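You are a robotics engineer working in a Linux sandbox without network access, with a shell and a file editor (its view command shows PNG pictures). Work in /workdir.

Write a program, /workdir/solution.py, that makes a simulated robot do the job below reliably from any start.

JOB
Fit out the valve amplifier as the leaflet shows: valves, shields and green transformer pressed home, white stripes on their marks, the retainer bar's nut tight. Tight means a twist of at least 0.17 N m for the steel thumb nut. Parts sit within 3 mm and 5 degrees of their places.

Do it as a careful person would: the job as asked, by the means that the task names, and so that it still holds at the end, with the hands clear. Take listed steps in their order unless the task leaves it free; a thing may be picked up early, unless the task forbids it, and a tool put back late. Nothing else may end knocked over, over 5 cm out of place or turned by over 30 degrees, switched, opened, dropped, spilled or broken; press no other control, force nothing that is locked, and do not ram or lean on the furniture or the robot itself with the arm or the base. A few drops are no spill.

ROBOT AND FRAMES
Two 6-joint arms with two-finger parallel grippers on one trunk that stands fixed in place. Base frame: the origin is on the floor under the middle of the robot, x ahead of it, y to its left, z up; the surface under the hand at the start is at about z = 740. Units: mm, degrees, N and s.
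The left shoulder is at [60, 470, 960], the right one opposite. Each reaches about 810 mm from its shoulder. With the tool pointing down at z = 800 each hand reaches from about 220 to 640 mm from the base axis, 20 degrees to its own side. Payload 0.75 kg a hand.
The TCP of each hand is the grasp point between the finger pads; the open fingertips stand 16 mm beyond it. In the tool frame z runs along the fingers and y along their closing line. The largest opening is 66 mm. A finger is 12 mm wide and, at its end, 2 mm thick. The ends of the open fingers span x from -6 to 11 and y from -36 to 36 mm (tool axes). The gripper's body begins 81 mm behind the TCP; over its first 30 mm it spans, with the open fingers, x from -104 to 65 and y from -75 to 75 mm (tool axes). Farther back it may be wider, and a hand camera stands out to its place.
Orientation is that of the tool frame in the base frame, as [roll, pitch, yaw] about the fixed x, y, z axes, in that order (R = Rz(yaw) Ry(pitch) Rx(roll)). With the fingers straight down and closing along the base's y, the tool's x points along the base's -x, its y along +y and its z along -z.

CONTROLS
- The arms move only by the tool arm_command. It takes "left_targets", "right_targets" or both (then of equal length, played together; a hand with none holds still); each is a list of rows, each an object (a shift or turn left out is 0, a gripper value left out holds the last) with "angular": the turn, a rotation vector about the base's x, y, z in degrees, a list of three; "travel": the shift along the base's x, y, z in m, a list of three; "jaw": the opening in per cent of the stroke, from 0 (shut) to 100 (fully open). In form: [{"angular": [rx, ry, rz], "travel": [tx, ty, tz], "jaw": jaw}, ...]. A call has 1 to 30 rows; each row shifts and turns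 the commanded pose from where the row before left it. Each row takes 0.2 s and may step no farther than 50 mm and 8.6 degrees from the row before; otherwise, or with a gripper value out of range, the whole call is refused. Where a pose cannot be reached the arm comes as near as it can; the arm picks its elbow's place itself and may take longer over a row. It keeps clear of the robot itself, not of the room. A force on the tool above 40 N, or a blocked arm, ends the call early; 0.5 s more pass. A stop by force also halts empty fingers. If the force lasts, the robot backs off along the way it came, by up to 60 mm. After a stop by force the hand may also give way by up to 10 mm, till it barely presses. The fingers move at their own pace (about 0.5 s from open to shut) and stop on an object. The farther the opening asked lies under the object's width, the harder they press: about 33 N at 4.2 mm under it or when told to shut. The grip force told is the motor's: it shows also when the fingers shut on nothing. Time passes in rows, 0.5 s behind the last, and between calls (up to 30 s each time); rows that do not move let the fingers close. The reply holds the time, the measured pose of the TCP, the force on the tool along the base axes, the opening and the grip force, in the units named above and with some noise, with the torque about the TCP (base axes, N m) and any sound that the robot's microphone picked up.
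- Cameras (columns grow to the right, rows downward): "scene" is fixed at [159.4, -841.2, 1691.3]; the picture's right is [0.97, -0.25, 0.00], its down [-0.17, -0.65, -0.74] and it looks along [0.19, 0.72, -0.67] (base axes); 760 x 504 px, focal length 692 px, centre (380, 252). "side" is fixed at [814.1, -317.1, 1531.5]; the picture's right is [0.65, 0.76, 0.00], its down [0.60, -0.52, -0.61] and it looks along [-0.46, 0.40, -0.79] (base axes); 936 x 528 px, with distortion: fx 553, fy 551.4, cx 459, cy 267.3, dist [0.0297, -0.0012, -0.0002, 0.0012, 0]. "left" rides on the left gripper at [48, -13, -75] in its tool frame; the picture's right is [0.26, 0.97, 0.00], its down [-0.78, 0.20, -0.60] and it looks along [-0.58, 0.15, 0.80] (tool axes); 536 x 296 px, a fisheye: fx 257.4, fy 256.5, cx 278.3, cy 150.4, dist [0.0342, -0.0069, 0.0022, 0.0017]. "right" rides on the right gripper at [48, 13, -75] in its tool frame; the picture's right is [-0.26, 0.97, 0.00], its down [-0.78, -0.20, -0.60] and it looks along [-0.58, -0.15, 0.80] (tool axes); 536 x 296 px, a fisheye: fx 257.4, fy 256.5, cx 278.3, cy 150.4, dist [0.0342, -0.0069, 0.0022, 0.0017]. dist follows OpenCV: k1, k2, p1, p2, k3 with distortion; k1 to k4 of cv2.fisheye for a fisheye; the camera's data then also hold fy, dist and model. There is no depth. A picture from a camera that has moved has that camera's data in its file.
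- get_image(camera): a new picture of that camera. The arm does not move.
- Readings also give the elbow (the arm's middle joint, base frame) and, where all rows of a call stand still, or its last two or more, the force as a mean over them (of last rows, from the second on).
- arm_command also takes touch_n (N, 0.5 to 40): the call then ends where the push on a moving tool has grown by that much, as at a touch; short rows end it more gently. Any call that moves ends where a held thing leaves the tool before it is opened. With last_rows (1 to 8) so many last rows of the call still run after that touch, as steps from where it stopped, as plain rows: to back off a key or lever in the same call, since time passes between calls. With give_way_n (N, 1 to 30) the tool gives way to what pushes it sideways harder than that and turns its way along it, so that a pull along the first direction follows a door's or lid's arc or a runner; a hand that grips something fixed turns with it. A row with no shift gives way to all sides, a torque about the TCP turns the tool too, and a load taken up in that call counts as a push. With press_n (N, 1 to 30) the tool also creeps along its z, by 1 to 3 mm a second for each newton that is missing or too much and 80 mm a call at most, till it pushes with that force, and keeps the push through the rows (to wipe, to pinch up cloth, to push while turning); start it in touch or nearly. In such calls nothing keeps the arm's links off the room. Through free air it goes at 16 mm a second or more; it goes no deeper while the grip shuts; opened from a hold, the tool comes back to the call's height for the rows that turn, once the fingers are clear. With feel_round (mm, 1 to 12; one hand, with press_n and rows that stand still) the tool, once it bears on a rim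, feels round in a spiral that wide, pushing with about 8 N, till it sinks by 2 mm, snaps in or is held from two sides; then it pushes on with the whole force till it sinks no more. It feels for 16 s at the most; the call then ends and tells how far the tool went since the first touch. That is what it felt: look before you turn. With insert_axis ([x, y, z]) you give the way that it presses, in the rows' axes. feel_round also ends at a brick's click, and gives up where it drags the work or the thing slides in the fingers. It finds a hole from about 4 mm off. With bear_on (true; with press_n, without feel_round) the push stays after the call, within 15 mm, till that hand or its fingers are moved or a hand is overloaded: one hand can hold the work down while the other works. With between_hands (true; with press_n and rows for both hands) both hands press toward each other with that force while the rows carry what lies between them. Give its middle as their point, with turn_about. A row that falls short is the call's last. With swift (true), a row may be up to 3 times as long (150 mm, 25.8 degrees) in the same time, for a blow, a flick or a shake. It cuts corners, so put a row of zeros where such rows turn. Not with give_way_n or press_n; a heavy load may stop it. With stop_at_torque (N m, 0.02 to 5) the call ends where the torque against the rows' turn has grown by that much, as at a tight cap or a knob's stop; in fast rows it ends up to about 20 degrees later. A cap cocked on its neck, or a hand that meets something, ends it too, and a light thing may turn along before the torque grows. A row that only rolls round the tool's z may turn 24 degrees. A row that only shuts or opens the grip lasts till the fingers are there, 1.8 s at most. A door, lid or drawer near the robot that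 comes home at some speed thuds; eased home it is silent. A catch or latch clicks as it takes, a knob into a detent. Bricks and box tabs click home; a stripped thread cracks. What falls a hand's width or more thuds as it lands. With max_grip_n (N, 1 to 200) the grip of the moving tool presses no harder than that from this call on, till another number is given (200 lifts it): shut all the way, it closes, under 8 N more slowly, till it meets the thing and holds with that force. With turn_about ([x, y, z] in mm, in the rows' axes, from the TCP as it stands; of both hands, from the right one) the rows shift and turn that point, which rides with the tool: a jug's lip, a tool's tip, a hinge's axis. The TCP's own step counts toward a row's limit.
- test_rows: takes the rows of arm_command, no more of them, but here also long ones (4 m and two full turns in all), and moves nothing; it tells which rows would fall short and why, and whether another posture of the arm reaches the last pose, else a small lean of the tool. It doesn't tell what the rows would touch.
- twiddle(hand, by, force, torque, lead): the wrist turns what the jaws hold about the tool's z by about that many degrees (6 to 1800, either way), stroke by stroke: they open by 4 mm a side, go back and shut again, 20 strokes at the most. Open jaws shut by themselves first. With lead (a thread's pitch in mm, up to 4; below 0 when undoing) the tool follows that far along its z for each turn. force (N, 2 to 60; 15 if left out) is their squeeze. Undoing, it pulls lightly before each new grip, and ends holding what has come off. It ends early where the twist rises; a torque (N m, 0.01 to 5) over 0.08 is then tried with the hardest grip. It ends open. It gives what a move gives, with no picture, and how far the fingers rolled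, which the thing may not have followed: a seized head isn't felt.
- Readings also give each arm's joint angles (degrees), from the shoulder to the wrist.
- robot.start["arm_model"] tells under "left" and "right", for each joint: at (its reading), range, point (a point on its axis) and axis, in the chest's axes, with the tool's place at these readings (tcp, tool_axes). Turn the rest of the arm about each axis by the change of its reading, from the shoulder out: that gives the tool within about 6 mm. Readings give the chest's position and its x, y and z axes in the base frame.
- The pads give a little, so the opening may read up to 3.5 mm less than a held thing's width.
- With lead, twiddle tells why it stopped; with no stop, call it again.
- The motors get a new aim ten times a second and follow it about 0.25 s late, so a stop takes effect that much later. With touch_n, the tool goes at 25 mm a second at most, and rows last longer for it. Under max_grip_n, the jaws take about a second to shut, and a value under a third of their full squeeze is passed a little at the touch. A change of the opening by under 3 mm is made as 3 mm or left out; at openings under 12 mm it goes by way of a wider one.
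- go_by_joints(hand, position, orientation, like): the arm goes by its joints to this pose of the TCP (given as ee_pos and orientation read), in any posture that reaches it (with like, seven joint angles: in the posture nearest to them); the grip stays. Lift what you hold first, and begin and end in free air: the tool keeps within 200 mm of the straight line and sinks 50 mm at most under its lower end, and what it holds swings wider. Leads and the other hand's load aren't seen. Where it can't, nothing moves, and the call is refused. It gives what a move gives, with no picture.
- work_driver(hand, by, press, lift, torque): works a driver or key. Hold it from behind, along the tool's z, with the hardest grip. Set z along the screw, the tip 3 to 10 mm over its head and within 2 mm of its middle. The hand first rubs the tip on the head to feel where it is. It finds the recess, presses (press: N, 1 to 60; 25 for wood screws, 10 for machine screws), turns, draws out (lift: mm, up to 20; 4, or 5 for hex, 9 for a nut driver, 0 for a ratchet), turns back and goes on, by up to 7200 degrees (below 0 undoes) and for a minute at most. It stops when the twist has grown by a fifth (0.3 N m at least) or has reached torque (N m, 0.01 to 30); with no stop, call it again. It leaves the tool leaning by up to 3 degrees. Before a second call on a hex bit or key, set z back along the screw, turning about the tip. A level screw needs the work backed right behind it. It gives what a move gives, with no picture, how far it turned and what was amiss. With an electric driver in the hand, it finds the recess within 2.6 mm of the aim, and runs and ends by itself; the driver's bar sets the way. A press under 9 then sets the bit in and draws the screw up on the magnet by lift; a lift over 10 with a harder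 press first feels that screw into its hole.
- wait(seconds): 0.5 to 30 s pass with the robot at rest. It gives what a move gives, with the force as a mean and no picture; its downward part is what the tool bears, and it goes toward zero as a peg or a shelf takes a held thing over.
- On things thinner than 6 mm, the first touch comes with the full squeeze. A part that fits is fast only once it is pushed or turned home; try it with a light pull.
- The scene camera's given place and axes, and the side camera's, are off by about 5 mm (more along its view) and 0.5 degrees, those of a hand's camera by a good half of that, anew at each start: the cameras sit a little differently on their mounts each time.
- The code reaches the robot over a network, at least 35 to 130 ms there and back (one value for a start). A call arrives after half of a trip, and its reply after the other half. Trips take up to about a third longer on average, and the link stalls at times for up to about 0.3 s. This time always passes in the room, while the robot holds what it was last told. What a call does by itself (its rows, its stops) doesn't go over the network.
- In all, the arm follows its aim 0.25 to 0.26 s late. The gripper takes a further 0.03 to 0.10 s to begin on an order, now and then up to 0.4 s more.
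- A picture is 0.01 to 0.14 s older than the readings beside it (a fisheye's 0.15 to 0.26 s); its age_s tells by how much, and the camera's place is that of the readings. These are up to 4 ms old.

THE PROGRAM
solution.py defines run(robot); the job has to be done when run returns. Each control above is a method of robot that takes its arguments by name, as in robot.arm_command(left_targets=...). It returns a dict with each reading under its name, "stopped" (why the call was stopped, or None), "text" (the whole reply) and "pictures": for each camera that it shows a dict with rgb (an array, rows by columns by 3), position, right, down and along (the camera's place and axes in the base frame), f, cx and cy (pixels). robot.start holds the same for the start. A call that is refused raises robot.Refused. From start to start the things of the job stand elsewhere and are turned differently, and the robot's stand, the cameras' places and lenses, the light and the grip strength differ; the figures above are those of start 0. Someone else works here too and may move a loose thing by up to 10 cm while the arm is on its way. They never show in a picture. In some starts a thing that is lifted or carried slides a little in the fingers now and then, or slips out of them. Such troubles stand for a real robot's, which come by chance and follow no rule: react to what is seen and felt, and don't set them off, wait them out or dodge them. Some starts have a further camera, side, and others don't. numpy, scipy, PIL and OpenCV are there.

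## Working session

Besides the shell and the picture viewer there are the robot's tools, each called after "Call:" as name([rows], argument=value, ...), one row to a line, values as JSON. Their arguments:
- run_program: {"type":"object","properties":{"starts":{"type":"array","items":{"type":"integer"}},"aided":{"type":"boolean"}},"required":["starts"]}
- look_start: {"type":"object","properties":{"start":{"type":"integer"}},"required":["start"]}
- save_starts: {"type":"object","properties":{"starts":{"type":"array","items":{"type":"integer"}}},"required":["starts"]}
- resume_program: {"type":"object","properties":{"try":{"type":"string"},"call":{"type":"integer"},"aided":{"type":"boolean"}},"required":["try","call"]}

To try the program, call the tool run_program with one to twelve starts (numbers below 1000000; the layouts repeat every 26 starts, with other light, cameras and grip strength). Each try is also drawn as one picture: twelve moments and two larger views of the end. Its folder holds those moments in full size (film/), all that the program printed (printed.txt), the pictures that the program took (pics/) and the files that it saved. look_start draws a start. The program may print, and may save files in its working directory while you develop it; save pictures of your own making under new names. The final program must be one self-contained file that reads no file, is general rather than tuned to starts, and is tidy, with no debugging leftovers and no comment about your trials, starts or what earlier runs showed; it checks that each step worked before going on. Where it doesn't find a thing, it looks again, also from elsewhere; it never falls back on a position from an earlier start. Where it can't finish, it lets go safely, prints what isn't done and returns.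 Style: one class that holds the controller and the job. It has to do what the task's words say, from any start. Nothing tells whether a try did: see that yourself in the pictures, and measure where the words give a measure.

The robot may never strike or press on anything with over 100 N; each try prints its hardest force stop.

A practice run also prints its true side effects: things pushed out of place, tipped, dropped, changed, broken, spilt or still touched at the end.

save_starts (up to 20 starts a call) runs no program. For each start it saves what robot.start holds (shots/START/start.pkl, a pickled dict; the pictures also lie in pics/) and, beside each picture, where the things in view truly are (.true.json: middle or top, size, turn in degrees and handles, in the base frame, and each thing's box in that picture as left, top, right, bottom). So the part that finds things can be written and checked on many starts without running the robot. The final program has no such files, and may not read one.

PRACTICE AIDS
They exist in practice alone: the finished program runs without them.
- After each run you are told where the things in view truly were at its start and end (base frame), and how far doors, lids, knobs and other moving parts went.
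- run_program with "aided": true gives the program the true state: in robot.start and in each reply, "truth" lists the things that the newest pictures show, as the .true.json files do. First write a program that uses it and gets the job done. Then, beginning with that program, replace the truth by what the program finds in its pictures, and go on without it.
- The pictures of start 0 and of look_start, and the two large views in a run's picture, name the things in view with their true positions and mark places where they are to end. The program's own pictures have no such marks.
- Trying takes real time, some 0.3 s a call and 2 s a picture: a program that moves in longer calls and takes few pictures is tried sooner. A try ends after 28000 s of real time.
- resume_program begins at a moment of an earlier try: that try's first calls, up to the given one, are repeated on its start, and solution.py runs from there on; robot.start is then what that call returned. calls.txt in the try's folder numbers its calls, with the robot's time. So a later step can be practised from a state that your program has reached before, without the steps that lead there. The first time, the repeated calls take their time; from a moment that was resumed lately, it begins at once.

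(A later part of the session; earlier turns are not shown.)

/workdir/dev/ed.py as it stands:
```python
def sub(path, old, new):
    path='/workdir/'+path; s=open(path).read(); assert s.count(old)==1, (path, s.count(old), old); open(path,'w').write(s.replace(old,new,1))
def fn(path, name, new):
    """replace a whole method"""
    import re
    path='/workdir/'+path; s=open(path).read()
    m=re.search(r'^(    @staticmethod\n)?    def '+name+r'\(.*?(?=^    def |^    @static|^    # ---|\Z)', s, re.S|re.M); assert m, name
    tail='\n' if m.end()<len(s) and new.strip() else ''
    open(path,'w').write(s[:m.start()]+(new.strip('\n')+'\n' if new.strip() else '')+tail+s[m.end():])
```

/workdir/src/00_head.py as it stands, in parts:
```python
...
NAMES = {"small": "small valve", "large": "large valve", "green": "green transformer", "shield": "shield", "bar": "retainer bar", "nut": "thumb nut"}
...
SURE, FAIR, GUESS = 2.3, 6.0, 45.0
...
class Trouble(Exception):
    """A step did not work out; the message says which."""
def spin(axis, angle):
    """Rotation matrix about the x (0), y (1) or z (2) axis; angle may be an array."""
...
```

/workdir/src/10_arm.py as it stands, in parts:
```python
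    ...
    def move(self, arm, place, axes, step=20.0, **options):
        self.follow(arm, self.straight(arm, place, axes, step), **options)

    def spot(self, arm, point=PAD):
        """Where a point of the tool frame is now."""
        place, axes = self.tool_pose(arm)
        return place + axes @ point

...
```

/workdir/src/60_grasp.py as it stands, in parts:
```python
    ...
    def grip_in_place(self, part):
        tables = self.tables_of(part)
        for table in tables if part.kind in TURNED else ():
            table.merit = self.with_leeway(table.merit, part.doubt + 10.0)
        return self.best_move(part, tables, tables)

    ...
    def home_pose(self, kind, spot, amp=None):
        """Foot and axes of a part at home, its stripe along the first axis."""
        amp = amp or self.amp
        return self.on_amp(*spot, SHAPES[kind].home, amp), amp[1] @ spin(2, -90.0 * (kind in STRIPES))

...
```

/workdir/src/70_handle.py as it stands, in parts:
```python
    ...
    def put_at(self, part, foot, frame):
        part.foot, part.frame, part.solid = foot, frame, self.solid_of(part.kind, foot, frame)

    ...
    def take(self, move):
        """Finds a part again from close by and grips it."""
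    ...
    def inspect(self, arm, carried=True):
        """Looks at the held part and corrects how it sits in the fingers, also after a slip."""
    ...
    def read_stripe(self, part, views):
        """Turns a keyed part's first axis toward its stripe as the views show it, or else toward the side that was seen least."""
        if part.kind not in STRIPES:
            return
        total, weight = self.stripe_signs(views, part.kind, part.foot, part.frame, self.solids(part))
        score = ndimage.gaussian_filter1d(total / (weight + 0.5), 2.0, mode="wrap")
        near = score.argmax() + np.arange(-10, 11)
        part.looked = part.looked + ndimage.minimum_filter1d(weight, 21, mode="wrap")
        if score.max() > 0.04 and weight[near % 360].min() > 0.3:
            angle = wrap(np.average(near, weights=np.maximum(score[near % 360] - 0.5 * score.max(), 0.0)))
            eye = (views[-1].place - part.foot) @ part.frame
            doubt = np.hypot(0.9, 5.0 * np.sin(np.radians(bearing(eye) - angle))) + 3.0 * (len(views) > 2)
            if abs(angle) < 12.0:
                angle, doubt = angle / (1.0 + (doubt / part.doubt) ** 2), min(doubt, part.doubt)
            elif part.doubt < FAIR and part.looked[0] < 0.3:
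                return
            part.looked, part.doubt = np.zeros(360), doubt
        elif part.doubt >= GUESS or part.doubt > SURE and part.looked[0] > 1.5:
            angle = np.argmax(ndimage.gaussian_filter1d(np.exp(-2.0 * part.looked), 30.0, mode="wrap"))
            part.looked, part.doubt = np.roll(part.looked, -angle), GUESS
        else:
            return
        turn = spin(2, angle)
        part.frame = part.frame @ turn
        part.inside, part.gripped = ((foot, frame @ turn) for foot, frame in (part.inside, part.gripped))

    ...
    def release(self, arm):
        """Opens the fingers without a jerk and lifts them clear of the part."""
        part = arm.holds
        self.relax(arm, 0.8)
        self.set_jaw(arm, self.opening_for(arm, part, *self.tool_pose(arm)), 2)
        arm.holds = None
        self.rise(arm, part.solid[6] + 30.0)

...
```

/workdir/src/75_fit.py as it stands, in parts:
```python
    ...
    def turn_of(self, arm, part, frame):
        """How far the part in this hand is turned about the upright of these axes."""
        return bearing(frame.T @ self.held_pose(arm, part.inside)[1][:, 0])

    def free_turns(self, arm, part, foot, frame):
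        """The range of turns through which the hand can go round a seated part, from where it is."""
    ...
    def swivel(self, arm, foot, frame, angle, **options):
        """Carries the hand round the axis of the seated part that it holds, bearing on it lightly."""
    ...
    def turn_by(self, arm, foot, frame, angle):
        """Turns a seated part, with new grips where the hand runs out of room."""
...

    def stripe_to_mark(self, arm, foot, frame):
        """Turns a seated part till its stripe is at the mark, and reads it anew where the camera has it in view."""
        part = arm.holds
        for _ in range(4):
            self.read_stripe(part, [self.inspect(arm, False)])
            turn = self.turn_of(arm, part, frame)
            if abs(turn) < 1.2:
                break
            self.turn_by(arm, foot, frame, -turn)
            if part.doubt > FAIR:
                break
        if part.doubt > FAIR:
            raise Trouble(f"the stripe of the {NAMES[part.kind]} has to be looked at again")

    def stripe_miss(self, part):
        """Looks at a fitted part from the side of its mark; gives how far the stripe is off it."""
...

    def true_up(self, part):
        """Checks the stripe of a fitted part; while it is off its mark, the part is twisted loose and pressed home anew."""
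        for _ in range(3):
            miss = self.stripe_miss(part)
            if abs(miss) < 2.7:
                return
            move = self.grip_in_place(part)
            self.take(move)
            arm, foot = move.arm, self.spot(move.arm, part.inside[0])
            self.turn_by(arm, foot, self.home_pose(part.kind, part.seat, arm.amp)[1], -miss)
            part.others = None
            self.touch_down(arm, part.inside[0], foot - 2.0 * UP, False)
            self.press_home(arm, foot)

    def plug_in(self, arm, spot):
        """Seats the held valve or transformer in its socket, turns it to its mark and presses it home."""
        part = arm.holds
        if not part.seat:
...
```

```bash
cd /workdir; cat dev/e18.py; sed -n 1,200p dev/harness.py | cut -c1-220
```

```text
def checkpoint(robot):
    import glob, re
    t = robot.start['t']; best = None
    for p in sorted(glob.glob(f'/workdir/runs/*_start{here()}/printed.txt'), reverse=True):
        for name, call, tt in re.findall(r'dump (\S+) call (\d+) t (\S+)', open(p).read()):
            if abs(float(tt) - t) < .051: return load(robot, os.path.dirname(p) + f'/{name}.pkl')
def run(robot):
    watch(); t0 = time.time()
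    if robot.start['t'] > 1:
        F, d = checkpoint(robot); upgrade(F)
        if not F.parts: F.take_stock(d['views'])
        if not F.failures: F.failures = dict.fromkeys(d['steps'], 0)
        F.failures = dict.fromkeys(F.failures, 0)
        del d
    else:
        F = Fitter(Spy(robot)); Log.quiet = True; views = F.survey(); dump(F, 'survey', views=views); Log.quiet = False; Log.views = []
        F.take_stock(views); del views
    try:
        F.work()
    except Exception:
        traceback.print_exc()
    dump(F, f'm{Log.k}', views=Log.views)
    F.withdraw()
    print('END', {k: v for k, v in F.failures.items() if v}, 'left', [s for s in F.failures if not F.filled(*s)], 'real %.0f cpu %.0f' % (time.time() - t0, time.process_time()))
import pickle, time, traceback, os
np.set_printoptions(precision=2, suppress=True, linewidth=170)
class Spy:
    def __init__(s, robot, first=0):
        s.r = robot; s.start = robot.start; s.Refused = robot.Refused; s.n = first; s.log = []; s.trace = None; s.truth = robot.start.get('truth')
    def __getattr__(s, name):
        def call(**kw):
            o = getattr(s.r, name)(**kw); s.n += 1
            if 'heard' in o.get('text', ''): print('   HEARD', s.n, [l for l in o['text'].split('\n') if 'heard' in l])
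            if o.get('stopped') and 'torque' not in o['stopped']: print('   STOPPED', s.n, o['stopped'][:90])
            if s.trace and name == 'arm_command': s.trace(o)
            if o.get('truth'): s.truth = o['truth']
            s.log.append((s.n, name, kw, {k: v for k, v in o.items() if k != 'pictures'}))
            return o
        return call
def slim(F, views):
    for v in views:
        v.layers = {}
def dump(F, name, **extra):
    d = {k: v for k, v in F.__dict__.items() if k != 'robot'}
    class P(pickle.Pickler):
        def reducer_override(self, o):
            if type(o) is Record and hasattr(o, 'layers'):
                st = dict(o.__dict__); st['layers'] = {}; st['rgb'] = np.clip(o.rgb, 0, 255).astype(np.uint8)
                return Record, (), st
            return NotImplemented
    P(open(name + '.pkl', 'wb')).dump(dict(state=d, call=F.robot.n, log=F.robot.log, **extra)); F.robot.log = []
    print('dump', name, 'call', F.robot.n, 't', F.reply['t'])
def load(robot, path):
    d = pickle.load(open(path, 'rb')); F = Fitter.__new__(Fitter); F.__dict__.update(d['state']); F.robot = Spy(robot, d['call'])
    F.outlines = {}
    if not hasattr(F, 'field'): F.field = np.full(FIELD_SIZE, 99.0, np.float32)
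    for a in F.arms.values():
        if not hasattr(a, 'aim'): a.aim = a.joints + a.lead; a.slid = np.zeros(6)
    for v in list(d.get('views', [])) + [s.view for s in F.sightings]:
        if v.rgb is not None: v.rgb = np.clip(np.rint(v.rgb), 0, 255).astype(np.uint8)
    return F, d
def truth_things(s):
    import glob, json
    th = {}
    for f in glob.glob(f'/workdir/shots/{s%26}/pics/*.true.json'):
        for t in json.load(open(f))['things']: th[(t['name'], tuple(t['centre']))] = t
    return list(th.values())
def from_truth(F, s):
    th = truth_things(s); a = [t for t in th if t['name'] == 'valve amplifier'][0]
    off = F.on_amp(0, 1, DECK)[:2] - a['centre'][:2]; F.parts = []; F.fixtures = []; F.body = F.body_cloud(); F.back = 680.
    for t in th:
        k = {'large valve': 'large', 'small valve': 'small', 'green transformer': 'green', 'valve shield': 'shield', 'steel thumb nut': 'nut', 'retainer bar': 'bar'}.get(t['name'])
        c = np.array(t['centre'], float) + [*off, 0]; z = t['size']
        if k and k != 'bar': F.parts.append(Record(kind=k, c=c, t=t, solid=np.array([*c[:2], 0, 0, 0, z[0] / 2 if t['tilt'] < 45 else 30, t['foot_top_z'][1]])))
        elif k: F.parts.append(Record(kind=k, c=c, t=t, solid=np.array([*c[:2], t['yaw'], z[0] / 2, z[1] / 2, 0, t['foot_top_z'][1]])))
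        elif t['name'] != 'valve amplifier': F.fixtures.append(np.array([*c[:2], t['yaw'], z[0] / 2, z[1] / 2, 0, t['foot_top_z'][1]]))
def recal(F):
    old = F.sightings; F.sightings = []
    for g in old: F.add_sighting(F.sight_amp(g.view, F.amp, (4, 2), (4, 2, 1.5)))
    F.calibrate(); F.calibrate()
def near(F, x, y): return min(F.parts, key=lambda p: np.hypot(p.c[0] - x, p.c[1] - y))
def closeup(F, arm, target, turn, lean, dist, off=22):
    target = np.array(target, float); axes = attitude(bearing(target - arm.shoulder) + turn, lean)
    for d in np.arange(dist, 300, 8.):
        place = target - axes @ (d * np.array([-np.sin(np.radians(off)), 0, np.cos(np.radians(off))]) + (48, 0, -75))
        if F.inverse(arm, place, axes)[1] < 580 and F.clearance(arm, place, axes, arm.gap, F.solids(arm.holds), arm.holds and arm.holds.cloud) > 12:
            return F.joints_for(arm, place, axes)
def show(F, arm, tag=''):
    p, A = F.tool_pose(arm); r = F.reply; s = arm.side
    extra = [l for l in r['text'].split('\n') if not any(k in l for k in ('_ee_pos', '_orientation', '_force', '_torque', '_gripper', 'joint angles', '_elbow', 'chest', 'mean force', 'joints allow', 'stopped in')) and no
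    print(f'{tag:10s} #{F.robot.n} t{r["t"]:.1f} pad', p + A @ PAD, 'lean %.1f roll %.1f head %.1f' % (np.degrees(np.arccos(-A[2, 2])), np.degrees(A[2, 1]), bearing(A[:, 1]) - 90), 'F', np.array(r[s + '_force']), 'tq %.1
def at(point, axes): return np.array(point, float) - axes @ PAD, axes
def lead_for(F, arm, force, point, joints=None):
    joints = arm.joints if joints is None else joints
    _, _, pts, dirs = F.forward(arm, joints + F.offsets(arm, joints))
    tq = np.sum(dirs * np.cross(point - pts, force), axis=1) / 1000
    return tq / STIFFNESS + np.clip(tq / STIFFNESS * 3, -FRICTION, FRICTION)
def tru(F, name):
    F.robot.get_image(camera='side')
    c = min((F.tool_pose(a)[0] for a in F.arms.values()), key=lambda p: p[2])
    for t in sorted([t for t in F.robot.truth if name in t['name']], key=lambda t: np.linalg.norm(t['centre'] - c))[:1]: print('   truth', t['name'], t['centre'], t['yaw'], t['tilt'], t['foot_top_z'])
def cloud_for(arm, F, c, r, z0, z1):
    p, A = F.tool_pose(arm); pts = np.vstack([F.circle((c[0], c[1], z), r, 8)[0] for z in np.linspace(z0, z1, 5)]); return (pts - p) @ A
def slopes_of(F, arm, point):
    _, _, pts, dirs = F.forward(arm, arm.joints + F.offsets(arm, arm.joints))
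    return np.radians(np.cross(dirs, point - pts).T)
def fine_change(F, arm, point, shift):
    S = slopes_of(F, arm, point) * (1, 1, 0, 1, 1, 0)
    return np.linalg.solve(S.T @ S + np.diag([0.05, 0.05, 1, 0.2, 0.05, 1]), S.T @ shift)
def bear(F, arm, point, base, force):
    tq = np.degrees(slopes_of(F, arm, point)).T @ (-UP * force) / 1000
    return base + tq / STIFFNESS + FRICTION * (0, 1, 0, 0, 0, 0)
def true_of(F, name, c):
    F.robot.get_image(camera='side')
    return sorted([t for t in F.robot.truth if name in t['name']], key=lambda t: np.linalg.norm(np.array(t['centre'][:2]) - c[:2]))[0]
def xpick(F, arm, p, heading, lean, h, gap, views, r):
    c = p.c[:2]; A = attitude(heading, lean); foot, top = p.t['foot_top_z']
    F.travel(arm, F.joints_for(arm, *at([*c, top + 30], A))); F.set_jaw(arm, gap)
    F.move(arm, *at([*c, foot + h], A)); F.settle(arm, PAD, np.array([*c, foot + h])); show(F, arm, 'at'); views.append(F.look(arm))
    F.set_jaw(arm, 0); show(F, arm, 'shut'); views.append(F.look(arm))
    p.cloud = cloud_for(arm, F, c, r, foot, top); arm.holds = p; h = F.spot(arm)[2] - foot
    F.move(arm, *at([*c, foot + h + 60], A)); show(F, arm, 'up'); views.append(F.look(arm))
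    return h
def xseek(F, arm, s, G, drop=2.5, calls=8, force=2.5, grow=1.2, r0=1.0):
    base = arm.joints + fine_change(F, arm, s, G - F.spot(arm) - 2.5 * UP)
    F.send(arm, [bear(F, arm, s, base, 1.5)], rest=2); out = [F.spot(arm) - G]; k = 0
    while F.spot(arm)[2] > G[2] - drop and k < calls:
        aims = []
        for u in np.arange(4 * k, 4 * k + 4) + 1:
            ch = fine_change(F, arm, s, (r0 + u / 12 * grow) * compass(np.array(u * 30.)))
            aims.append(bear(F, arm, s, base, force) + ch + np.sign(ch) * FRICTION * (1, 0, 0, 1, 1, 0) * .7)
        F.send(arm, aims); k += 1; out.append(F.spot(arm) - G)
    print('   seek', *[o.round(1) for o in out])
def xpress(F, arm, s, name, forces=(4, 8, 12, 15, 18, 21, 24, 27, 30)):
    base = arm.joints.copy()
    for f in forces:
        F.send(arm, [bear(F, arm, s, base, f)], rest=2); show(F, arm, f'f{f}')
        if 'heard' in F.reply['text'] or F.reply['stopped']: break
    tru(F, name)
    F.send(arm, [arm.joints], rest=2); show(F, arm, 'relax')
def parts_from_truth(F):
    for p in F.parts:
        t = p.t; p.frame = spin(2, t['yaw']); p.foot = np.array([*p.c[:2], t['foot_top_z'][0]]); p.solid = F.solid_of(p.kind, p.foot, p.frame); p.home = None
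def xmove(F, p, foot, frame, views, skip=()):
    so = F.solids(p); src = F.grip_tables(p.kind, p.foot, p.frame, so)
    so2 = F.solids(p, *skip); so2 = so2[(np.hypot(*(so2[:, :2] - foot[:2]).T) > 2) | (so2[:, 6] < 803) | (p.kind == 'bar')]
    dst = F.grip_tables(p.kind, foot, frame, so2); m = F.best_move(src, dst); arm = m.arm; sh = SHAPES[p.kind]
    i, j = m.source.merit[m.index].argmax(), m.target.merit[m.index].argmax()
    P, A = m.source.places[m.index][i], m.source.axes[m.index][i]; P2, A2 = m.target.places[m.index][j], m.target.axes[m.index][j]
    print(p.kind, arm.side, 'merit %.1f' % m.merit, sh.grips[m.index[0]], LEANS[m.index[1]], bearing(A[:, 1]) - 90, bearing(A2[:, 1]) - 90)
    pad = np.array([PAD[0], 0, sh.depth])
    F.travel(arm, F.joints_for(arm, *F.raised(arm, F.joints_for(arm, P, A), P[2] + sh.height - sh.grips[m.index[0]][1] + 30))); F.set_jaw(arm, 2 * sh.radius + 16); views.append(F.look(arm))
    F.move(arm, P + 6 * UP, A); F.settle(arm, pad, P + A @ pad); show(F, arm, 'at'); views.append(F.look(arm))
    F.set_jaw(arm, 0); show(F, arm, 'shut'); views.append(F.look(arm))
    P, A1 = F.tool_pose(arm); p.cloud = (p.foot + F.cloud_of(p.kind) @ p.frame.T - P) @ A1; arm.holds = p
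    p.infoot = (p.foot - P) @ A1; p.infoot[1] = 0
    F.move(arm, *F.raised(arm, arm.joints, P[2] + 50)); views.append(F.look(arm))
    return arm, A2
def xhover(F, arm, p, goal, A, views, name, up=25):
    F.travel(arm, F.joints_for(arm, goal + up * UP - A @ p.infoot, A), rest=2); views.append(F.look(arm))
    F.move(arm, goal + 4 * UP - A @ p.infoot, A); F.settle(arm, p.infoot, goal + 3 * UP, 0.4); show(F, arm, 'near'); views.append(F.look(arm)); tru(F, name)
    return F.spot(arm) - 3 * UP
def xdone(F, arm, p, foot, frame, views, name):
    F.set_jaw(arm, 2 * SHAPES[p.kind].radius + 12); arm.holds = None; p.foot, p.frame = foot, frame; p.solid = F.solid_of(p.kind, foot, frame); views.append(F.look(arm))
    F.move(arm, *F.raised(arm, arm.joints, p.solid[6] + 40)); tru(F, name); views.append(F.look(arm))
def orbit(F, arm, centre, angle, step=5., rise=0., start=None):
    joints = arm.joints if start is None else start; P, A = F.tool_pose(arm, joints); path = []
    n = int(abs(angle) / step) + 1
    for u in np.arange(1, n + 1) / n:
        R = spin(2, angle * u); joints = F.joints_for(arm, centre + R @ (P - centre) + UP * rise * u, R @ A, joints); path.append(joints)
    return path
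def xset(F, arm, p, foot, A, views, name):
    G = xhover(F, arm, p, foot, A, views, name)
    for k in range(4):
        pass; show(F, arm, 'down')
        if F.spot(arm)[2] < G[2] + .7: break
    tru(F, name); F.send(arm, [arm.joints]); xdone(F, arm, p, foot, np.eye(3), views, name)
def xinsert(F, arm, p, q, A, views, name, press=True):
    s = F.on_amp(*q, RIM + 1); G = xhover(F, arm, p, s, A, views, name)
    xseek(F, arm, s, G); show(F, arm, 'sought'); tru(F, name); views.append(F.look(arm))
    if press: xpress(F, arm, s, name)

def tracer(F, arm):
    def t(o):
        keep = (arm.joints, F.reply); F.take_readings(o); show(F, arm, '  .'); arm.joints, F.reply = keep
    F.robot.trace = t

def tq_of(F, arm):
    P, A, pts, dirs = F.forward(arm, arm.joints); r = F.reply
    return -np.sum(dirs * (np.array(r[arm.side + '_torque']) + np.cross(P - 200 * A[:, 2] - pts, r[arm.side + '_force']) / 1000), 1)


def fmt(x, n=1): return np.array2string(np.round(np.asarray(x, float), n), separator=',').replace(' ', '')
class Log:
    depth = 0; views = []; quiet = False; nut = False; k = 0; cap = 6; fit = Record(share=0., change=np.zeros(6))
def watch():
    def hook(name, after, before=None):
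        f = getattr(Fitter, name)
        def g(self, *a, **k):
            n = getattr(self.robot, 'n', 0); st = before(self, *a, **k) if before else None
            try: r = f(self, *a, **k)
            except Trouble as e: print(f'  {name} raised: {e}'); raise
            m = after(self, r, st, *a, **k)
            if m and not Log.quiet: print(f'  #{self.robot.n} {name}({self.robot.n - n}) {m}')
            return r
        setattr(Fitter, name, g)
    def look(F, r, st, arm): Log.views.append(r); r.tag = len(Log.views) - 1; r.held = None
    hook('look', look)
    def nm(F, r, st, kind, spot):
        if r.merit < -90: return f'==== {kind} {spot}: {r.part.kind} at {fmt(r.part.foot, 0)} NO MOVE'
        ax = r.part.frame.T @ r.axes
        return f'==== {kind} {spot}: {r.part.kind} at {fmt(r.part.foot, 0)} {r.arm.side} merit {r.merit:.1f} lean {np.degrees(np.arctan2(np.cross(ax[:, 1], UP) @ ax[:, 2], -ax[2, 2])):.0f} head {bearing(r.axes[:, 1]) - 9
    hook('next_move', nm)
    def cf(F, r, st, part, views, steps):
        views[-1].held = (part.kind, part.foot, part.frame)
        return f'v{views[-1].tag} score {part.score:.2f} moved {fmt(part.foot - st)} z {part.foot[2]:.1f} tilt {fmt(np.degrees(part.frame[:2, 2]))}'
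    hook('confirm', cf, lambda F, part, views, steps: part.foot)
    def fit(F, r, st, *a, **k): Log.fit0 = getattr(Log, 'fit', r); Log.fit = r
    hook('fit', fit)
    def ins(F, r, st, arm, carried=True):
        p = arm.holds; r.held = (p.kind, p.foot, p.frame)
        return f'v{r.tag} share {Log.fit0.share:.2f}/{Log.fit.share:.2f} change {fmt((Log.fit0 if carried else Log.fit).change[:5])} gap {arm.gap}' + (f' SLIP {fmt(p.gripped[0] - st[0])}' if p.gripped is not st else '')
    hook('inspect', ins, lambda F, arm, *a: arm.holds.gripped)
    hook('read_stripe', lambda F, r, st, part, *a: part.kind in STRIPES and f'doubt {part.doubt:.1f} dir {bearing(part.frame[:, 0]):.1f} true {tdir(F, part)}')
```

```bash
cd /workdir; grep -n "stripe_miss" runs/053_start52/printed.txt | head; awk '/==== .*green/,/==== .*(large|small)/' runs/053_start52/printed.txt | cut -c1-200 | head -150
```

```text
65:  #193 stripe_miss(2) -1.3 fit 0.73 true -1.0
155:  #362 stripe_miss(2) 5.1 fit 0.88 true 5.0
175:  #391 stripe_miss(2) 5.0 fit 0.85 true 5.0
188:  #412 stripe_miss(2) 4.9 fit 0.92 true 5.0
226:  #488 stripe_miss(2) 1.5 fit 0.76 true 3.0
  #316 next_move(0) ==== green (80.0, -41.0): green at [382.,-166.,752.] right merit 10.5 lean 15 head -250 h 42 aside None t 519
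  #319 confirm(0) v1 score 0.83 moved [4.6,0.6,0.2] z 751.9 tilt [-0.2,0.2]
  #327 confirm(0) v2 score 1.00 moved [0.5,0.6,-1.1] z 750.8 tilt [-0.1,0.4]
  #327 read_stripe(0) doubt 1.4 dir -152.7 true (-155.0, 0)
  #330 inspect(1) v3 share 0.36/0.67 change [0.,-0.5,-1.1,0.3,-0.] gap 31.8
  #332 inspect(1) v4 share 0.46/0.41 change [0.2,-0.6,1.,0.1,-0.] gap 31.8
  #332 sight_again(0) fit 0.41 share 0.91 n 88 off [-0.7,-0.1,0.2] [0.2,0.1,0.2] | true-est (tool x,y,z) [1.,-0.2,-2.5] tilt 1 est [-0.3,-0.]
  #334 inspect(1) v5 share 0.43/0.43 change [0.1,-0.7,-0.9,-0.4,-0.] gap 31.8
  #334 sight_again(0) fit 0.43 share 0.87 n 175 off [-0.5,-0.3,0.3] [0.5,0.1,0.] | true-est (tool x,y,z) [1.3,-0.1,-0.6] tilt 1 est [-0.5,-0.3]
  #338 aim_over(3) [0.3,-0.1,2.1]
  #341 touch_down(3) [0.,-1.6,-2.7]
  #344 touch_down(3) [0.1,0.7,2.3]
  #344 land(9) True [-0.8,-0.3,-8.2]
  #345 inspect(1) v6 share 0.43/0.52 change [0.3,-0.9,1.7,0.2,-0.1] gap 31.8
  #345 read_stripe(0) doubt 4.1 dir -167.4 true (175.0, 2)
  #346 swivel(1) -15.7 turn 0.2 off [-0.3,0.7,2.7] Tz 0.06
  #347 inspect(1) v7 share 0.52/0.43 change [0.,-0.8,-0.8,0.3,-0.] gap 31.8
  #347 read_stripe(0) doubt 5.0 dir 151.8 true (159.0, 1)
  #348 swivel(1) 25.1 turn -0.2 off [0.2,-0.,0.4] Tz -0.06
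  #349 inspect(1) v8 share 0.43/0.50 change [0.1,-0.6,0.9,-0.4,-0.] gap 31.8
  #349 read_stripe(0) doubt 4.4 dir -163.3 true (-176.0, 1)
  #350 swivel(1) -19.8 turn 0.0 off [-0.,0.8,1.9] Tz 0.02
  #351 inspect(1) v9 share 0.50/0.46 change [0.1,-1.3,-1.,0.5,-0.] gap 31.8
  #351 read_stripe(0) doubt 4.9 dir 159.1 true (165.0, 1)
  #352 swivel(1) 17.8 turn -0.1 off [-0.2,0.2,0.] Tz -0.09
  #354 touch_down(2) [0.1,0.4,1.6]
   HEARD 357 ['heard: snap']
  #357 press(3) True [-0.2,0.7,-1.8] turn -0.2 from -0.1
  #360 lookout(0) green right score 1.09
  #362 sight_again(0) fit 0.46 share 0.82 n 99 off [0.6,0.7,-1.6] [-0.3,-0.2,-0.2]
  #362 read_stripe(0) doubt 1.0 dir -178.2 true (-178.0, 0)
  #362 stripe_miss(2) 5.1 fit 0.88 true 5.0
  #365 sight_again(0) fit 0.88 share 0.84 n 157 off [0.3,0.1,-0.7] [0.2,-0.5,-0.]
  #372 sight_again(0) fit 0.88 share 0.66 n 213 off [0.3,0.1,-0.8] [0.,-0.4,-0.2]
  #372 read_stripe(0) doubt 1.0 dir 177.1 true (-178.0, 0)
  #374 swivel(1) -5.1 turn -3.5 off [0.8,0.5,-0.4] Tz 0.29
  #375 swivel(1) -1.2 turn -3.6 off [0.8,0.5,-0.3] Tz 0.26
  #376 swivel(1) -1.1 turn -3.6 off [0.7,0.5,-0.3] Tz 0.23
  #377 swivel(1) -1.1 turn -3.7 off [0.6,0.5,-0.3] Tz 0.21
  #378 swivel(1) -1.0 turn -3.7 off [0.6,0.5,-0.3] Tz 0.30
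  #379 swivel(1) -1.0 turn -3.7 off [0.6,0.6,-0.3] Tz 0.28
  #380 swivel(1) -1.0 turn -3.9 off [0.5,0.4,-0.3] Tz 0.28
  #381 swivel(1) -0.8 turn -3.8 off [0.6,0.3,-0.4] Tz 0.22
  #382 swivel(1) -0.8 turn -3.9 off [0.6,0.4,-0.4] Tz 0.26
  #383 swivel(1) -0.7 turn -3.9 off [0.5,0.4,-0.4] Tz 0.23
  #384 swivel(1) -0.8 turn -4.0 off [0.7,0.6,-0.4] Tz 0.21
  #386 touch_down(2) [0.5,0.6,1.6]
  #386 press(0) True [0.5,0.6,-0.4] turn -4.1 from -4.1
  #389 lookout(0) green right score 1.09
  #391 sight_again(0) fit 0.88 share 0.82 n 97 off [0.1,0.7,-1.4] [-0.2,-0.,-0.1]
  #391 read_stripe(0) doubt 1.0 dir -178.2 true (-178.0, 0)
  #391 stripe_miss(2) 5.0 fit 0.85 true 5.0
  #394 sight_again(0) fit 0.85 share 0.83 n 155 off [0.2,0.1,-0.2] [0.2,-0.4,0.1]
  #400 sight_again(0) fit 0.85 share 0.64 n 211 off [0.4,0.1,-0.6] [0.2,-0.4,-0.2]
  #400 read_stripe(0) doubt 1.0 dir 177.1 true (-178.0, 0)
  #402 swivel(1) -5.0 turn -3.7 off [0.7,0.8,-0.4] Tz 0.19
  #403 swivel(1) -0.9 turn -3.8 off [0.5,0.6,-0.4] Tz 0.27
  #404 swivel(1) -0.8 turn -3.8 off [0.5,0.6,-0.4] Tz 0.29
  #405 swivel(1) -0.8 turn -4.0 off [0.5,0.5,-0.5] Tz 0.12
  #407 touch_down(2) [0.5,0.5,1.5]
  #407 press(0) True [0.5,0.5,-0.5] turn -4.0 from -4.0
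  #410 lookout(0) green right score 1.09
  #412 sight_again(0) fit 0.85 share 0.78 n 97 off [0.3,0.9,-1.4] [-0.,-0.2,0.]
  #412 read_stripe(0) doubt 1.0 dir -178.2 true (-178.0, 0)
  #412 stripe_miss(2) 4.9 fit 0.92 true 5.0
  #415 sight_again(0) fit 0.92 share 0.83 n 153 off [0.4,0.2,-0.6] [0.3,-0.6,-0.1]
  #422 sight_again(0) fit 0.92 share 0.66 n 215 off [0.3,0.1,-0.5] [0.2,-0.5,-0.1]
  #422 read_stripe(0) doubt 1.0 dir 177.1 true (-178.0, 0)
  #424 swivel(1) -4.9 turn -3.7 off [0.3,0.1,-0.6] Tz 0.31
  #425 swivel(1) -0.9 turn -3.7 off [0.3,-0.,-0.6] Tz 0.25
  #426 swivel(1) -0.9 turn -4.0 off [-0.1,-0.1,-0.6] Tz 0.11
  #428 touch_down(2) [0.,-0.1,1.2]
  #428 press(0) True [0.,-0.1,-0.8] turn -4.3 from -4.3
  #431 advance(119) state vaam:822/-93 lava:840/-94 smva:824 smva:824 smva:824 grtr:823/-88
dump m7 call 431 t 673.2
  #431 next_move(0) ==== large (74.0, 41.0): large at [324.,21.,740.] right merit 9.9 lean 25 head 47 h 44 aside None t 673
```

```bash
cd /workdir; for d in runs/053_*; do echo -n "$d: "; grep "stripe_miss" $d/printed.txt | awk '{printf "%s/%s ", $3, $7}'; echo; done; grep -h "swivel\|read_stripe\|press(\|stripe_miss\|HEARD" runs/053_start71/printed.txt | cut -c1-130 | awk 'NR<90' | tail -62; sed -n '200,260p' dev/harness.py | cut -c1-260
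```

```text
runs/053_start52: -1.3/-1.0 5.1/5.0 5.0/5.0 4.9/5.0 1.5/3.0 
runs/053_start53: -1.7/-2.0 3.2/3.0 -0.1/-1.0 
runs/053_start56: 1.8/3.0 3.9/3.0 2.7/2.0 1.1/1.0 1.3/2.0 
runs/053_start57: 1.9/2.0 0.6/0.0 0.2/0.0 
runs/053_start59: 0.1/0.0 -0.4/1.0 -1.5/-1.0 
runs/053_start60: -0.2/0.0 1.5/2.0 -0.7/-1.0 
runs/053_start61: 1.2/1.0 1.4/2.0 4.6/4.0 0.3/0.0 
runs/053_start63: 1.7/1.0 0.3/1.0 -0.8/-1.0 
runs/053_start64: -0.4/-1.0 -3.7/-2.0 -0.8/0.0 -2.2/-2.0 
runs/053_start66: -0.0/-1.0 -3.0/-3.0 -2.5/-3.0 0.3/0.0 
runs/053_start69: -1.9/-2.0 -2.7/-1.0 -0.8/0.0 
runs/053_start71: -0.4/0.0 12.0/13.0 6.1/7.0 5.0/5.0 -0.8/0.0 
  #333 read_stripe(0) doubt 0.9 dir 60.4 true (61.0, 0)
  #342 read_stripe(0) doubt 0.9 dir 60.1 true (61.0, 0)
  #372 read_stripe(0) doubt 5.1 dir 162.4 true (179.0, 1)
  #373 swivel(1) 17.2 turn -0.2 off [-0.7,0.3,0.5] Tz -0.11
  #374 read_stripe(0) doubt 5.1 dir -177.6 true (-164.0, 1)
  #375 swivel(1) -2.8 turn -0.3 off [-1.3,0.4,0.2] Tz 0.14
  #376 read_stripe(0) doubt 5.1 dir 179.7 true (-167.0, 1)
   HEARD 378 ['heard: snap']
  #378 press(0) True [-1.3,0.,-0.5] turn 0.0 from 0.0
  #383 read_stripe(0) doubt 0.9 dir -167.9 true (-167.0, 0)
  #383 stripe_miss(2) 12.0 fit 0.85 true 13.0
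  #392 read_stripe(0) doubt 3.6 dir -167.1 true (-167.0, 0)
   HEARD 394 ['heard: pop']
  #394 swivel(1) -12.0 turn 1.7 off [0.1,-0.2,-0.3] Tz 0.02
   HEARD 398 ['heard: snap']
  #398 press(2) True [0.3,-0.5,-0.6] turn 1.4 from 1.4
  #403 read_stripe(0) doubt 1.1 dir -174.1 true (-173.0, 0)
  #403 stripe_miss(2) 6.1 fit 0.92 true 7.0
  #411 read_stripe(0) doubt 1.0 dir 180.0 true (-173.0, 0)
  #413 swivel(1) -6.1 turn -4.2 off [0.3,-0.,-0.2] Tz 0.40
   HEARD 414 ['heard: pop']
  #414 swivel(1) -1.5 turn -5.5 off [-0.2,-0.3,-0.3] Tz 0.01
   HEARD 418 ['heard: snap']
  #418 press(2) True [-0.2,-0.2,-0.5] turn -5.3 from -5.6
  #423 read_stripe(0) doubt 1.3 dir -175.2 true (-175.0, 0)
  #423 stripe_miss(2) 5.0 fit 0.79 true 5.0
  #432 read_stripe(0) doubt 1.0 dir 179.9 true (-175.0, 0)
  #435 swivel(1) -5.0 turn -3.2 off [0.8,0.6,-0.1] Tz 0.26
  #436 swivel(1) -1.2 turn -3.3 off [0.7,0.6,-0.1] Tz 0.24
  #437 swivel(1) -1.1 turn -3.4 off [0.6,0.5,-0.1] Tz 0.25
  #438 swivel(1) -1.0 turn -3.4 off [0.5,0.4,-0.1] Tz 0.22
  #439 swivel(1) -1.0 turn -3.4 off [0.5,0.4,-0.1] Tz 0.28
  #440 swivel(1) -1.0 turn -3.5 off [0.6,0.4,-0.1] Tz 0.24
  #441 swivel(1) -0.9 turn -3.5 off [0.6,0.4,-0.1] Tz 0.25
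  #442 swivel(1) -0.9 turn -3.5 off [0.6,0.4,-0.1] Tz 0.32
  #443 swivel(1) -0.9 turn -3.5 off [0.6,0.4,-0.1] Tz 0.33
  #444 swivel(1) -0.9 turn -3.5 off [0.6,0.4,-0.1] Tz 0.34
  #445 swivel(1) -0.9 turn -3.6 off [0.6,0.4,-0.1] Tz 0.28
  #446 swivel(1) -0.8 turn -3.9 off [0.7,0.4,-0.1] Tz 0.38
  #448 press(0) True [0.6,0.5,-0.1] turn -4.0 from -4.0
  #460 read_stripe(0) doubt 0.9 dir 144.5 true (145.0, 0)
  #485 read_stripe(0) doubt 1.3 dir 179.2 true (-180.0, 1)
   HEARD 491 ['heard: snap']
  #491 press(4) True [-0.2,-0.8,-1.1] turn -0.3 from -0.4
  #496 read_stripe(0) doubt 1.5 dir 179.2 true (-180.0, 0)
  #496 stripe_miss(2) -0.8 fit 0.72 true 0.0
   HEARD 530 ['heard: snap']
  #530 press(4) True [-0.6,-0.7,-5.8] turn 90.0 from 90.1
   HEARD 570 ['heard: snap']
  #570 press(3) True [0.5,-0.3,-1.4] turn 119.9 from 120.0
   HEARD 613 ['heard: snap']
  #613 press(3) True [-0.,0.1,-1.] turn -105.0 from -104.8
  #676 swivel(1) -84.0 turn -54.3 off [0.5,-2.,-0.4] Tz 0.14
  #687 swivel(1) -136.0 turn 169.9 off [-1.3,0.4,-0.8] Tz 0.01
  #698 swivel(1) -144.0 turn 25.7 off [0.7,-1.5,-1.1] Tz 0.17
  #711 swivel(1) -144.0 turn -118.4 off [-0.5,0.2,-0.9] Tz 0.13
  #725 swivel(1) -144.0 turn 97.4 off [0.5,-0.7,-0.9] Tz 0.14
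  #740 swivel(1) -144.0 turn -47.0 off [1.4,-1.7,-1.] Tz 0.14
  #749 swivel(1) -148.0 turn 164.5 off [1.8,-3.6,-1.] Tz 0.16
  #760 swivel(1) -150.0 turn 14.5 off [-1.1,-0.8,-1.] Tz 0.14
  #772 swivel(1) -150.0 turn -135.7 off [-0.5,-0.,-1.3] Tz 0.13
  #783 swivel(1) -150.0 turn 74.2 off [-0.1,-0.5,-0.7] Tz 0.10
    hook('read_stripe', lambda F, r, st, part, *a: part.kind in STRIPES and f'doubt {part.doubt:.1f} dir {bearing(part.frame[:, 0]):.1f} true {tdir(F, part)}')
    def sa(F, r, st, *a, **k): Log.sight = r
    hook('sight_amp', sa)
    def sg(F, r, st, views):
        r = views[-1].amp = views[-1].arm.amp
        return f'fit {Log.fit.share:.2f} share {Log.sight.share:.2f} n {Log.sight.count} off {fmt(r[0] - F.amp[0])} {fmt(untwist(r[1] @ F.amp[1].T))}' + err(F, views[-1].arm, r)
    def err(F, arm, amp):
        p = arm.holds; T = F.robot.truth
        if not T or not p: return ''
        a = [t for t in T if t['name'] == 'valve amplifier']; foot, frame = F.held_pose(arm); c = foot + frame[:, 2] * SHAPES[p.kind].height / 2
        q = sorted([t for t in T if NAMES[p.kind].split()[0] in t['name']], key=lambda t: np.linalg.norm(t['centre'] - c))
        if not a or not q: return ''
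        a, q = a[0], q[0]; tr = spin(2, -a['yaw']) @ (np.array(q['centre']) - [*a['centre'][:2], DECK]) + (0, 1, 0); es = (c - amp[0]) @ amp[1]
        return f' | true-est (tool x,y,z) {fmt((amp[1] @ (tr - es)) @ spin(2, bearing(F.tool_pose(arm)[1][:, 1]) - 90))} tilt {q["tilt"]} est {fmt(np.degrees((amp[1].T @ frame)[:2, 2]))}'
    hook('sight_again', sg)
    def se(F, r, st, arm, point, goal, within=1.2, height=1.8):
        m = F.spot(arm, point) - goal
        if np.hypot(*m[:2]) > within or abs(m[2]) > height: return 'MISS ' + fmt(m)
    hook('settle', se)
    hook('touch_down', lambda F, r, st, arm, point, goal, *a: fmt(F.spot(arm, point) - goal))
    hook('regrip', lambda F, r, st, arm, foot, frame, angle: f'{angle:.0f} gap {arm.gap}')
    hook('aim_over', lambda F, r, st, arm, point, goal: fmt(F.spot(arm, point) - goal))
    hook('seek', lambda F, r, st, arm, point, goal, *a: f'{r} {fmt(F.spot(arm, point) - goal)}')
    hook('land', lambda F, r, st, arm, point, goal, *a: f'{r} {fmt((F.spot(arm, point) - goal) @ spin(2, bearing(F.tool_pose(arm)[1][:, 1]) - 90))}')
    hook('hop', lambda F, r, st, arm, point, goal, *a: f'{r} {fmt(F.spot(arm, point) - goal)}')
    hook('lower', lambda F, r, st, arm, point, goal, *a: not r and f'{r} {fmt(F.spot(arm, point) - goal)}')
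    hook('press', lambda F, r, st, arm, goal: f'{bool(arm.holds.home)} {fmt(F.spot(arm, arm.holds.inside[0]) - goal)} turn {F.turn_of(arm, arm.holds, F.home_pose(arm.holds.kind, arm.holds.seat, arm.amp)[1]):.1f} from {st:.1f}', lambda F, arm, goal: F.turn_of(a
    def sw(F, r, st, arm, foot, frame, angle, **k):
        m = f'{angle:.1f} turn {F.turn_of(arm, arm.holds, frame):.1f} off {fmt(F.spot(arm, arm.holds.inside[0]) - foot)} Tz {F.reply[arm.side + "_torque"][2]:.2f}'
        if arm.holds.kind == 'nut' and F.robot.truth and Log.nut:
            F.robot.get_image(camera='side'); m += ' ' + ' '.join(f"{t['name'][:9]} {fmt(t['centre'], 0)} {t['yaw']}" for t in F.robot.truth if t['name'][:5] in ('steel', 'retai') or 'valve ampl' in t['name']) + ' large ' + str([t['centre'][2] for t in F.robot
        return m
    hook('swivel', sw)
    def pre(F, kind, spot):
        if sum(F.failures.values()) > Log.cap: raise RuntimeError('cap')
        dump(F, f'm{Log.k}', views=Log.views); Log.views = []; Log.k += 1
    def state(F, r, st, kind, spot):
        return 'state ' + ' '.join(f"{t['name'][:2] + t['name'].split()[-1][:2]}:{t['centre'][2]:.0f}" + (f"/{t['yaw']:.0f}" if t['name'][:2] in ('la', 'gr', 're') or 'ampl' in t['name'] else '') + (f"~{t['tilt']}" if t['tilt'] else '') for t in F.robot.truth 
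    hook('advance', state, pre)
    hook('look_again', lambda F, r, st: ' '.join(f'{p.kind}{fmt(p.foot, 0)}{p.score:.2f}' for p in F.loose()))
    hook('take_stock', lambda F, r, st, views: ' '.join(f'{p.kind}{fmt(p.foot, 0)}{p.score:.2f}' for p in F.loose()))
    def sm(F, r, st, part):
        Log.views[-1].held = (part.kind, Log.fit.foot, Log.fit.frame); a = [t['yaw'] for t in F.robot.truth or [] if 'ampl' in t['name']]; q = tdir(F, part)
        return f'{r:.1f} fit {Log.fit.share:.2f} true {wrap(q[0] + 90 - a[0]) if a and q else None}'
    hook('stripe_miss', sm)
    hook('lookout', lambda F, r, st, part: f'{part.kind} {r.arm.side} score {r.score:.2f}')
    sus = Fitter.suspect
    Fitter.suspect = staticmethod(lambda parts: (print('   SUSPECTS', [(p.kind, p.seat) for p in parts]), sus(parts)))
    hook('stroke', lambda F, r, st, arm, foot, frame, angle: r and f'STOP {F.reply["stopped"]} turned {wrap(F.turn_of(arm, arm.holds, frame) - st):.0f} ' + sw(F, r, st, arm, foot, frame, angle), lambda F, arm, foot, frame, angle: F.turn_of(arm, arm.holds, fram
def tdir(F, p):
    q = sorted([t for t in F.robot.truth or [] if NAMES[p.kind].split()[0] in t['name']], key=lambda t: np.linalg.norm(t['centre'] - p.foot - 30 * UP))
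    return q and (wrap(q[0]['yaw'] - 90), q[0]['tilt'])
def upgrade(F):
    for k, v in dict(lost=[], rounds=0, failures={}, near=getattr(F, "front", 240) + 35).items(): F.__dict__.setdefault(k, v)
    F.pops = []
    for p in F.parts:
        if not hasattr(p, 'doubt'): p.doubt = 5. if p.stripe_known else np.inf
        p.doubt = min(p.doubt, GUESS)
        for k, v in dict(seat=p.home, others=None, turned=0., tried=[], merit=0., sense=0.3).items(): p.__dict__.setdefault(k, v)
    for a in F.arms.values():
        a.__dict__.setdefault('amp', F.amp)
```

```bash
cd /workdir; cp -r src src_053; cd dev; export PYTHONPATH=$PYTHONPATH:.; cat ed.py; cat > /tmp/p1.py <<'EOF'
from ed import *
fn('src/75_fit.py', 'stripe_to_mark', '''    def stripe_to_mark(self, arm, foot, frame):
        """Turns a seated part till its stripe is at the mark; a stripe that is in doubt is read anew on the way."""
        part = arm.holds
        for _ in range(4):
            if part.doubt > SURE:
                self.read_stripe(part, [self.inspect(arm, False)])
            turn = self.turn_of(arm, part, frame)
            if abs(turn) < 1.0:
                break
            self.turn_by(arm, foot, frame, -turn)
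            if part.doubt > FAIR:
                break
        if part.doubt > FAIR:
            raise Trouble(f"the stripe of the {NAMES[part.kind]} has to be looked at again")
''')
fn('src/75_fit.py', 'true_up', '''    def true_up(self, part):
        """Checks the stripe of a fitted part; if that is off its mark, the part is twisted loose, to be turned and pressed home anew."""
        while part.home and part.misses < 7:
            miss = self.stripe_miss(part)
            if abs(miss) < min(2.4 + 0.3 * part.misses, 3.9):
                return
            move, part.misses = self.grip_in_place(part), part.misses + 1
            self.take(move)
            arm, foot, frame = move.arm, self.spot(move.arm, part.inside[0]), self.home_pose(part.kind, part.seat, move.arm.amp)[1]
            low, high = self.free_turns(arm, part, foot, frame)
            for angle in (7.0, 10.0, 13.0):
                if part.home:
                    self.swivel(arm, foot, frame, angle if min(high, 14.0) - miss > miss - max(low, -14.0) else -angle)
            self.put_at(part, foot, frame @ spin(2, self.turn_of(arm, part, frame)))
            part.others, part.doubt, self.pops = None, 2.0 * FAIR, []
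            self.release(arm)
''')
sub('src/70_handle.py', "if abs(angle) < 12.0:\n", "if abs(angle) < 12.0 + 3.0 * doubt * (part.doubt < FAIR < 2.0 * doubt):\n")
EOF
python3 /tmp/p1.py; cd ..; grep "====\|raised\|STOPPED\|END\|HEARD.*\(pop\|thud\)\|SLIP" runs/053_start57/printed.txt | grep -v "torque grew" | cut -c1-150
```

```text
def sub(path, old, new):
    path='/workdir/'+path; s=open(path).read(); assert s.count(old)==1, (path, s.count(old), old); open(path,'w').write(s.replace(old,new,1))
def fn(path, name, new):
    """replace a whole method"""
    import re
    path='/workdir/'+path; s=open(path).read()
    m=re.search(r'^(    @staticmethod\n)?    def '+name+r'\(.*?(?=^    def |^    @static|^    # ---|\Z)', s, re.S|re.M); assert m, name
    tail='\n' if m.end()<len(s) and new.strip() else ''
    open(path,'w').write(s[:m.start()]+(new.strip('\n')+'\n' if new.strip() else '')+tail+s[m.end():])
  #69 next_move(0) ==== green (80.0, -41.0): green at [389.,-260.,752.] right merit 9.3 lean 20 head -21 h 54 aside [274.,92.,740.] t 113
  #92 next_move(0) ==== green (80.0, -41.0): green at [271.,93.,740.] left merit 9.3 lean 20 head -99 h 42 aside None t 152
  #134 next_move(0) ==== small (26.0, -41.0): small at [588.,-158.,740.] right merit 9.5 lean 40 head 65 h 43 aside None t 225
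  #173 next_move(0) ==== small (-26.0, -41.0): small at [352.,-123.,754.] right merit 9.3 lean 20 head 62 h 43 aside None t 282
  #205 next_move(0) ==== small (-78.0, -41.0): small at [342.,-204.,739.] right merit 9.9 lean 10 head 1 h 27 aside None t 330
  #256 next_move(0) ==== large (0.0, 41.0): large at [315.,-63.,740.] right merit 9.8 lean 15 head -68 h 59 aside None t 427
  #268 inspect(1) v8 share 0.39/0.62 change [-0.2,-1.3,-1.1,-1.3,0.] gap 31.7 SLIP [1.8,-1.7,-0.2]
  advance raised: the stripe of the large valve has to be looked at again
  #306 next_move(0) ==== large (0.0, 41.0): large at [428.,-8.,799.] right merit 10.9 lean 15 head 79 h 59 aside None t 511
  #333 next_move(0) ==== large (74.0, 41.0): large at [253.,-123.,740.] left merit 9.1 lean 20 head -87 h 59 aside None t 552
  #390 next_move(0) ==== shield (26.0, -41.0): shield at [327.,54.,740.] right merit 7.2 lean 40 head -13 h 58 aside None t 642
   HEARD 415 ['heard: pop']
  advance raised: a small valve popped out under its shield
  #431 inspect(1) v0 share 0.30/0.88 change [0.1,0.7,0.2,0.2,-0.] gap 27.3 SLIP [1.3,0.7,1.9]
  #438 next_move(0) ==== small (26.0, -41.0): small at [511.,16.,796.] right merit 5.1 lean 35 head -265 h 43 aside None t 724
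  #462 next_move(0) ==== shield (26.0, -41.0): shield at [275.,-6.,740.] right merit 7.3 lean 40 head -234 h 58 aside None t 756
   HEARD 497 ['heard: pop']
  advance raised: a small valve popped out under its shield
  #537 next_move(0) ==== small (26.0, -41.0): small at [511.,16.,796.] right merit 3.1 lean 35 head -265 h 43 aside None t 861
  #556 next_move(0) ==== shield (26.0, -41.0): shield at [272.,160.,739.] right merit 7.0 lean 40 head -267 h 58 aside None t 888
  #596 next_move(0) ==== shield (-26.0, -41.0): shield at [336.,72.,740.] right merit 9.1 lean 30 head 5 h 32 aside None t 949
   HEARD 626 ['heard: pop']
  #645 next_move(0) ==== shield (-78.0, -41.0): shield at [271.,-146.,741.] right merit 9.4 lean 15 head -220 h 32 aside None t 1021
   HEARD 673 ['heard: pop']
  advance raised: a small valve popped out under its shield
  #697 inspect(1) v5 share 0.38/0.72 change [-0.1,1.3,0.9,-0.1,0.] gap 27.5 SLIP [1.2,0.9,-1.9]
  #707 next_move(0) ==== small (-78.0, -41.0): small at [507.,-88.,796.] right merit 10.4 lean 20 head -265 h 43 aside None t 1108
  #726 next_move(0) ==== shield (-78.0, -41.0): shield at [276.,-38.,743.] right merit 9.4 lean 15 head -227 h 32 aside None t 1133
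  #777 next_move(0) ==== bar (37.0, 41.0): bar at [299.,-235.,750.] right merit 6.3 lean 20 head -93 h 11 aside None t 1203
  #805 next_move(0) ==== nut (37.0, 41.0): nut at [352.,-123.,740.] right merit 4.8 lean 25 head 8 h 16 aside None t 1248
END {('large', (0.0, 41.0)): 1, ('shield', (26.0, -41.0)): 2, ('shield', (-78.0, -41.0)): 1} left [] real 3388 cpu 107
```

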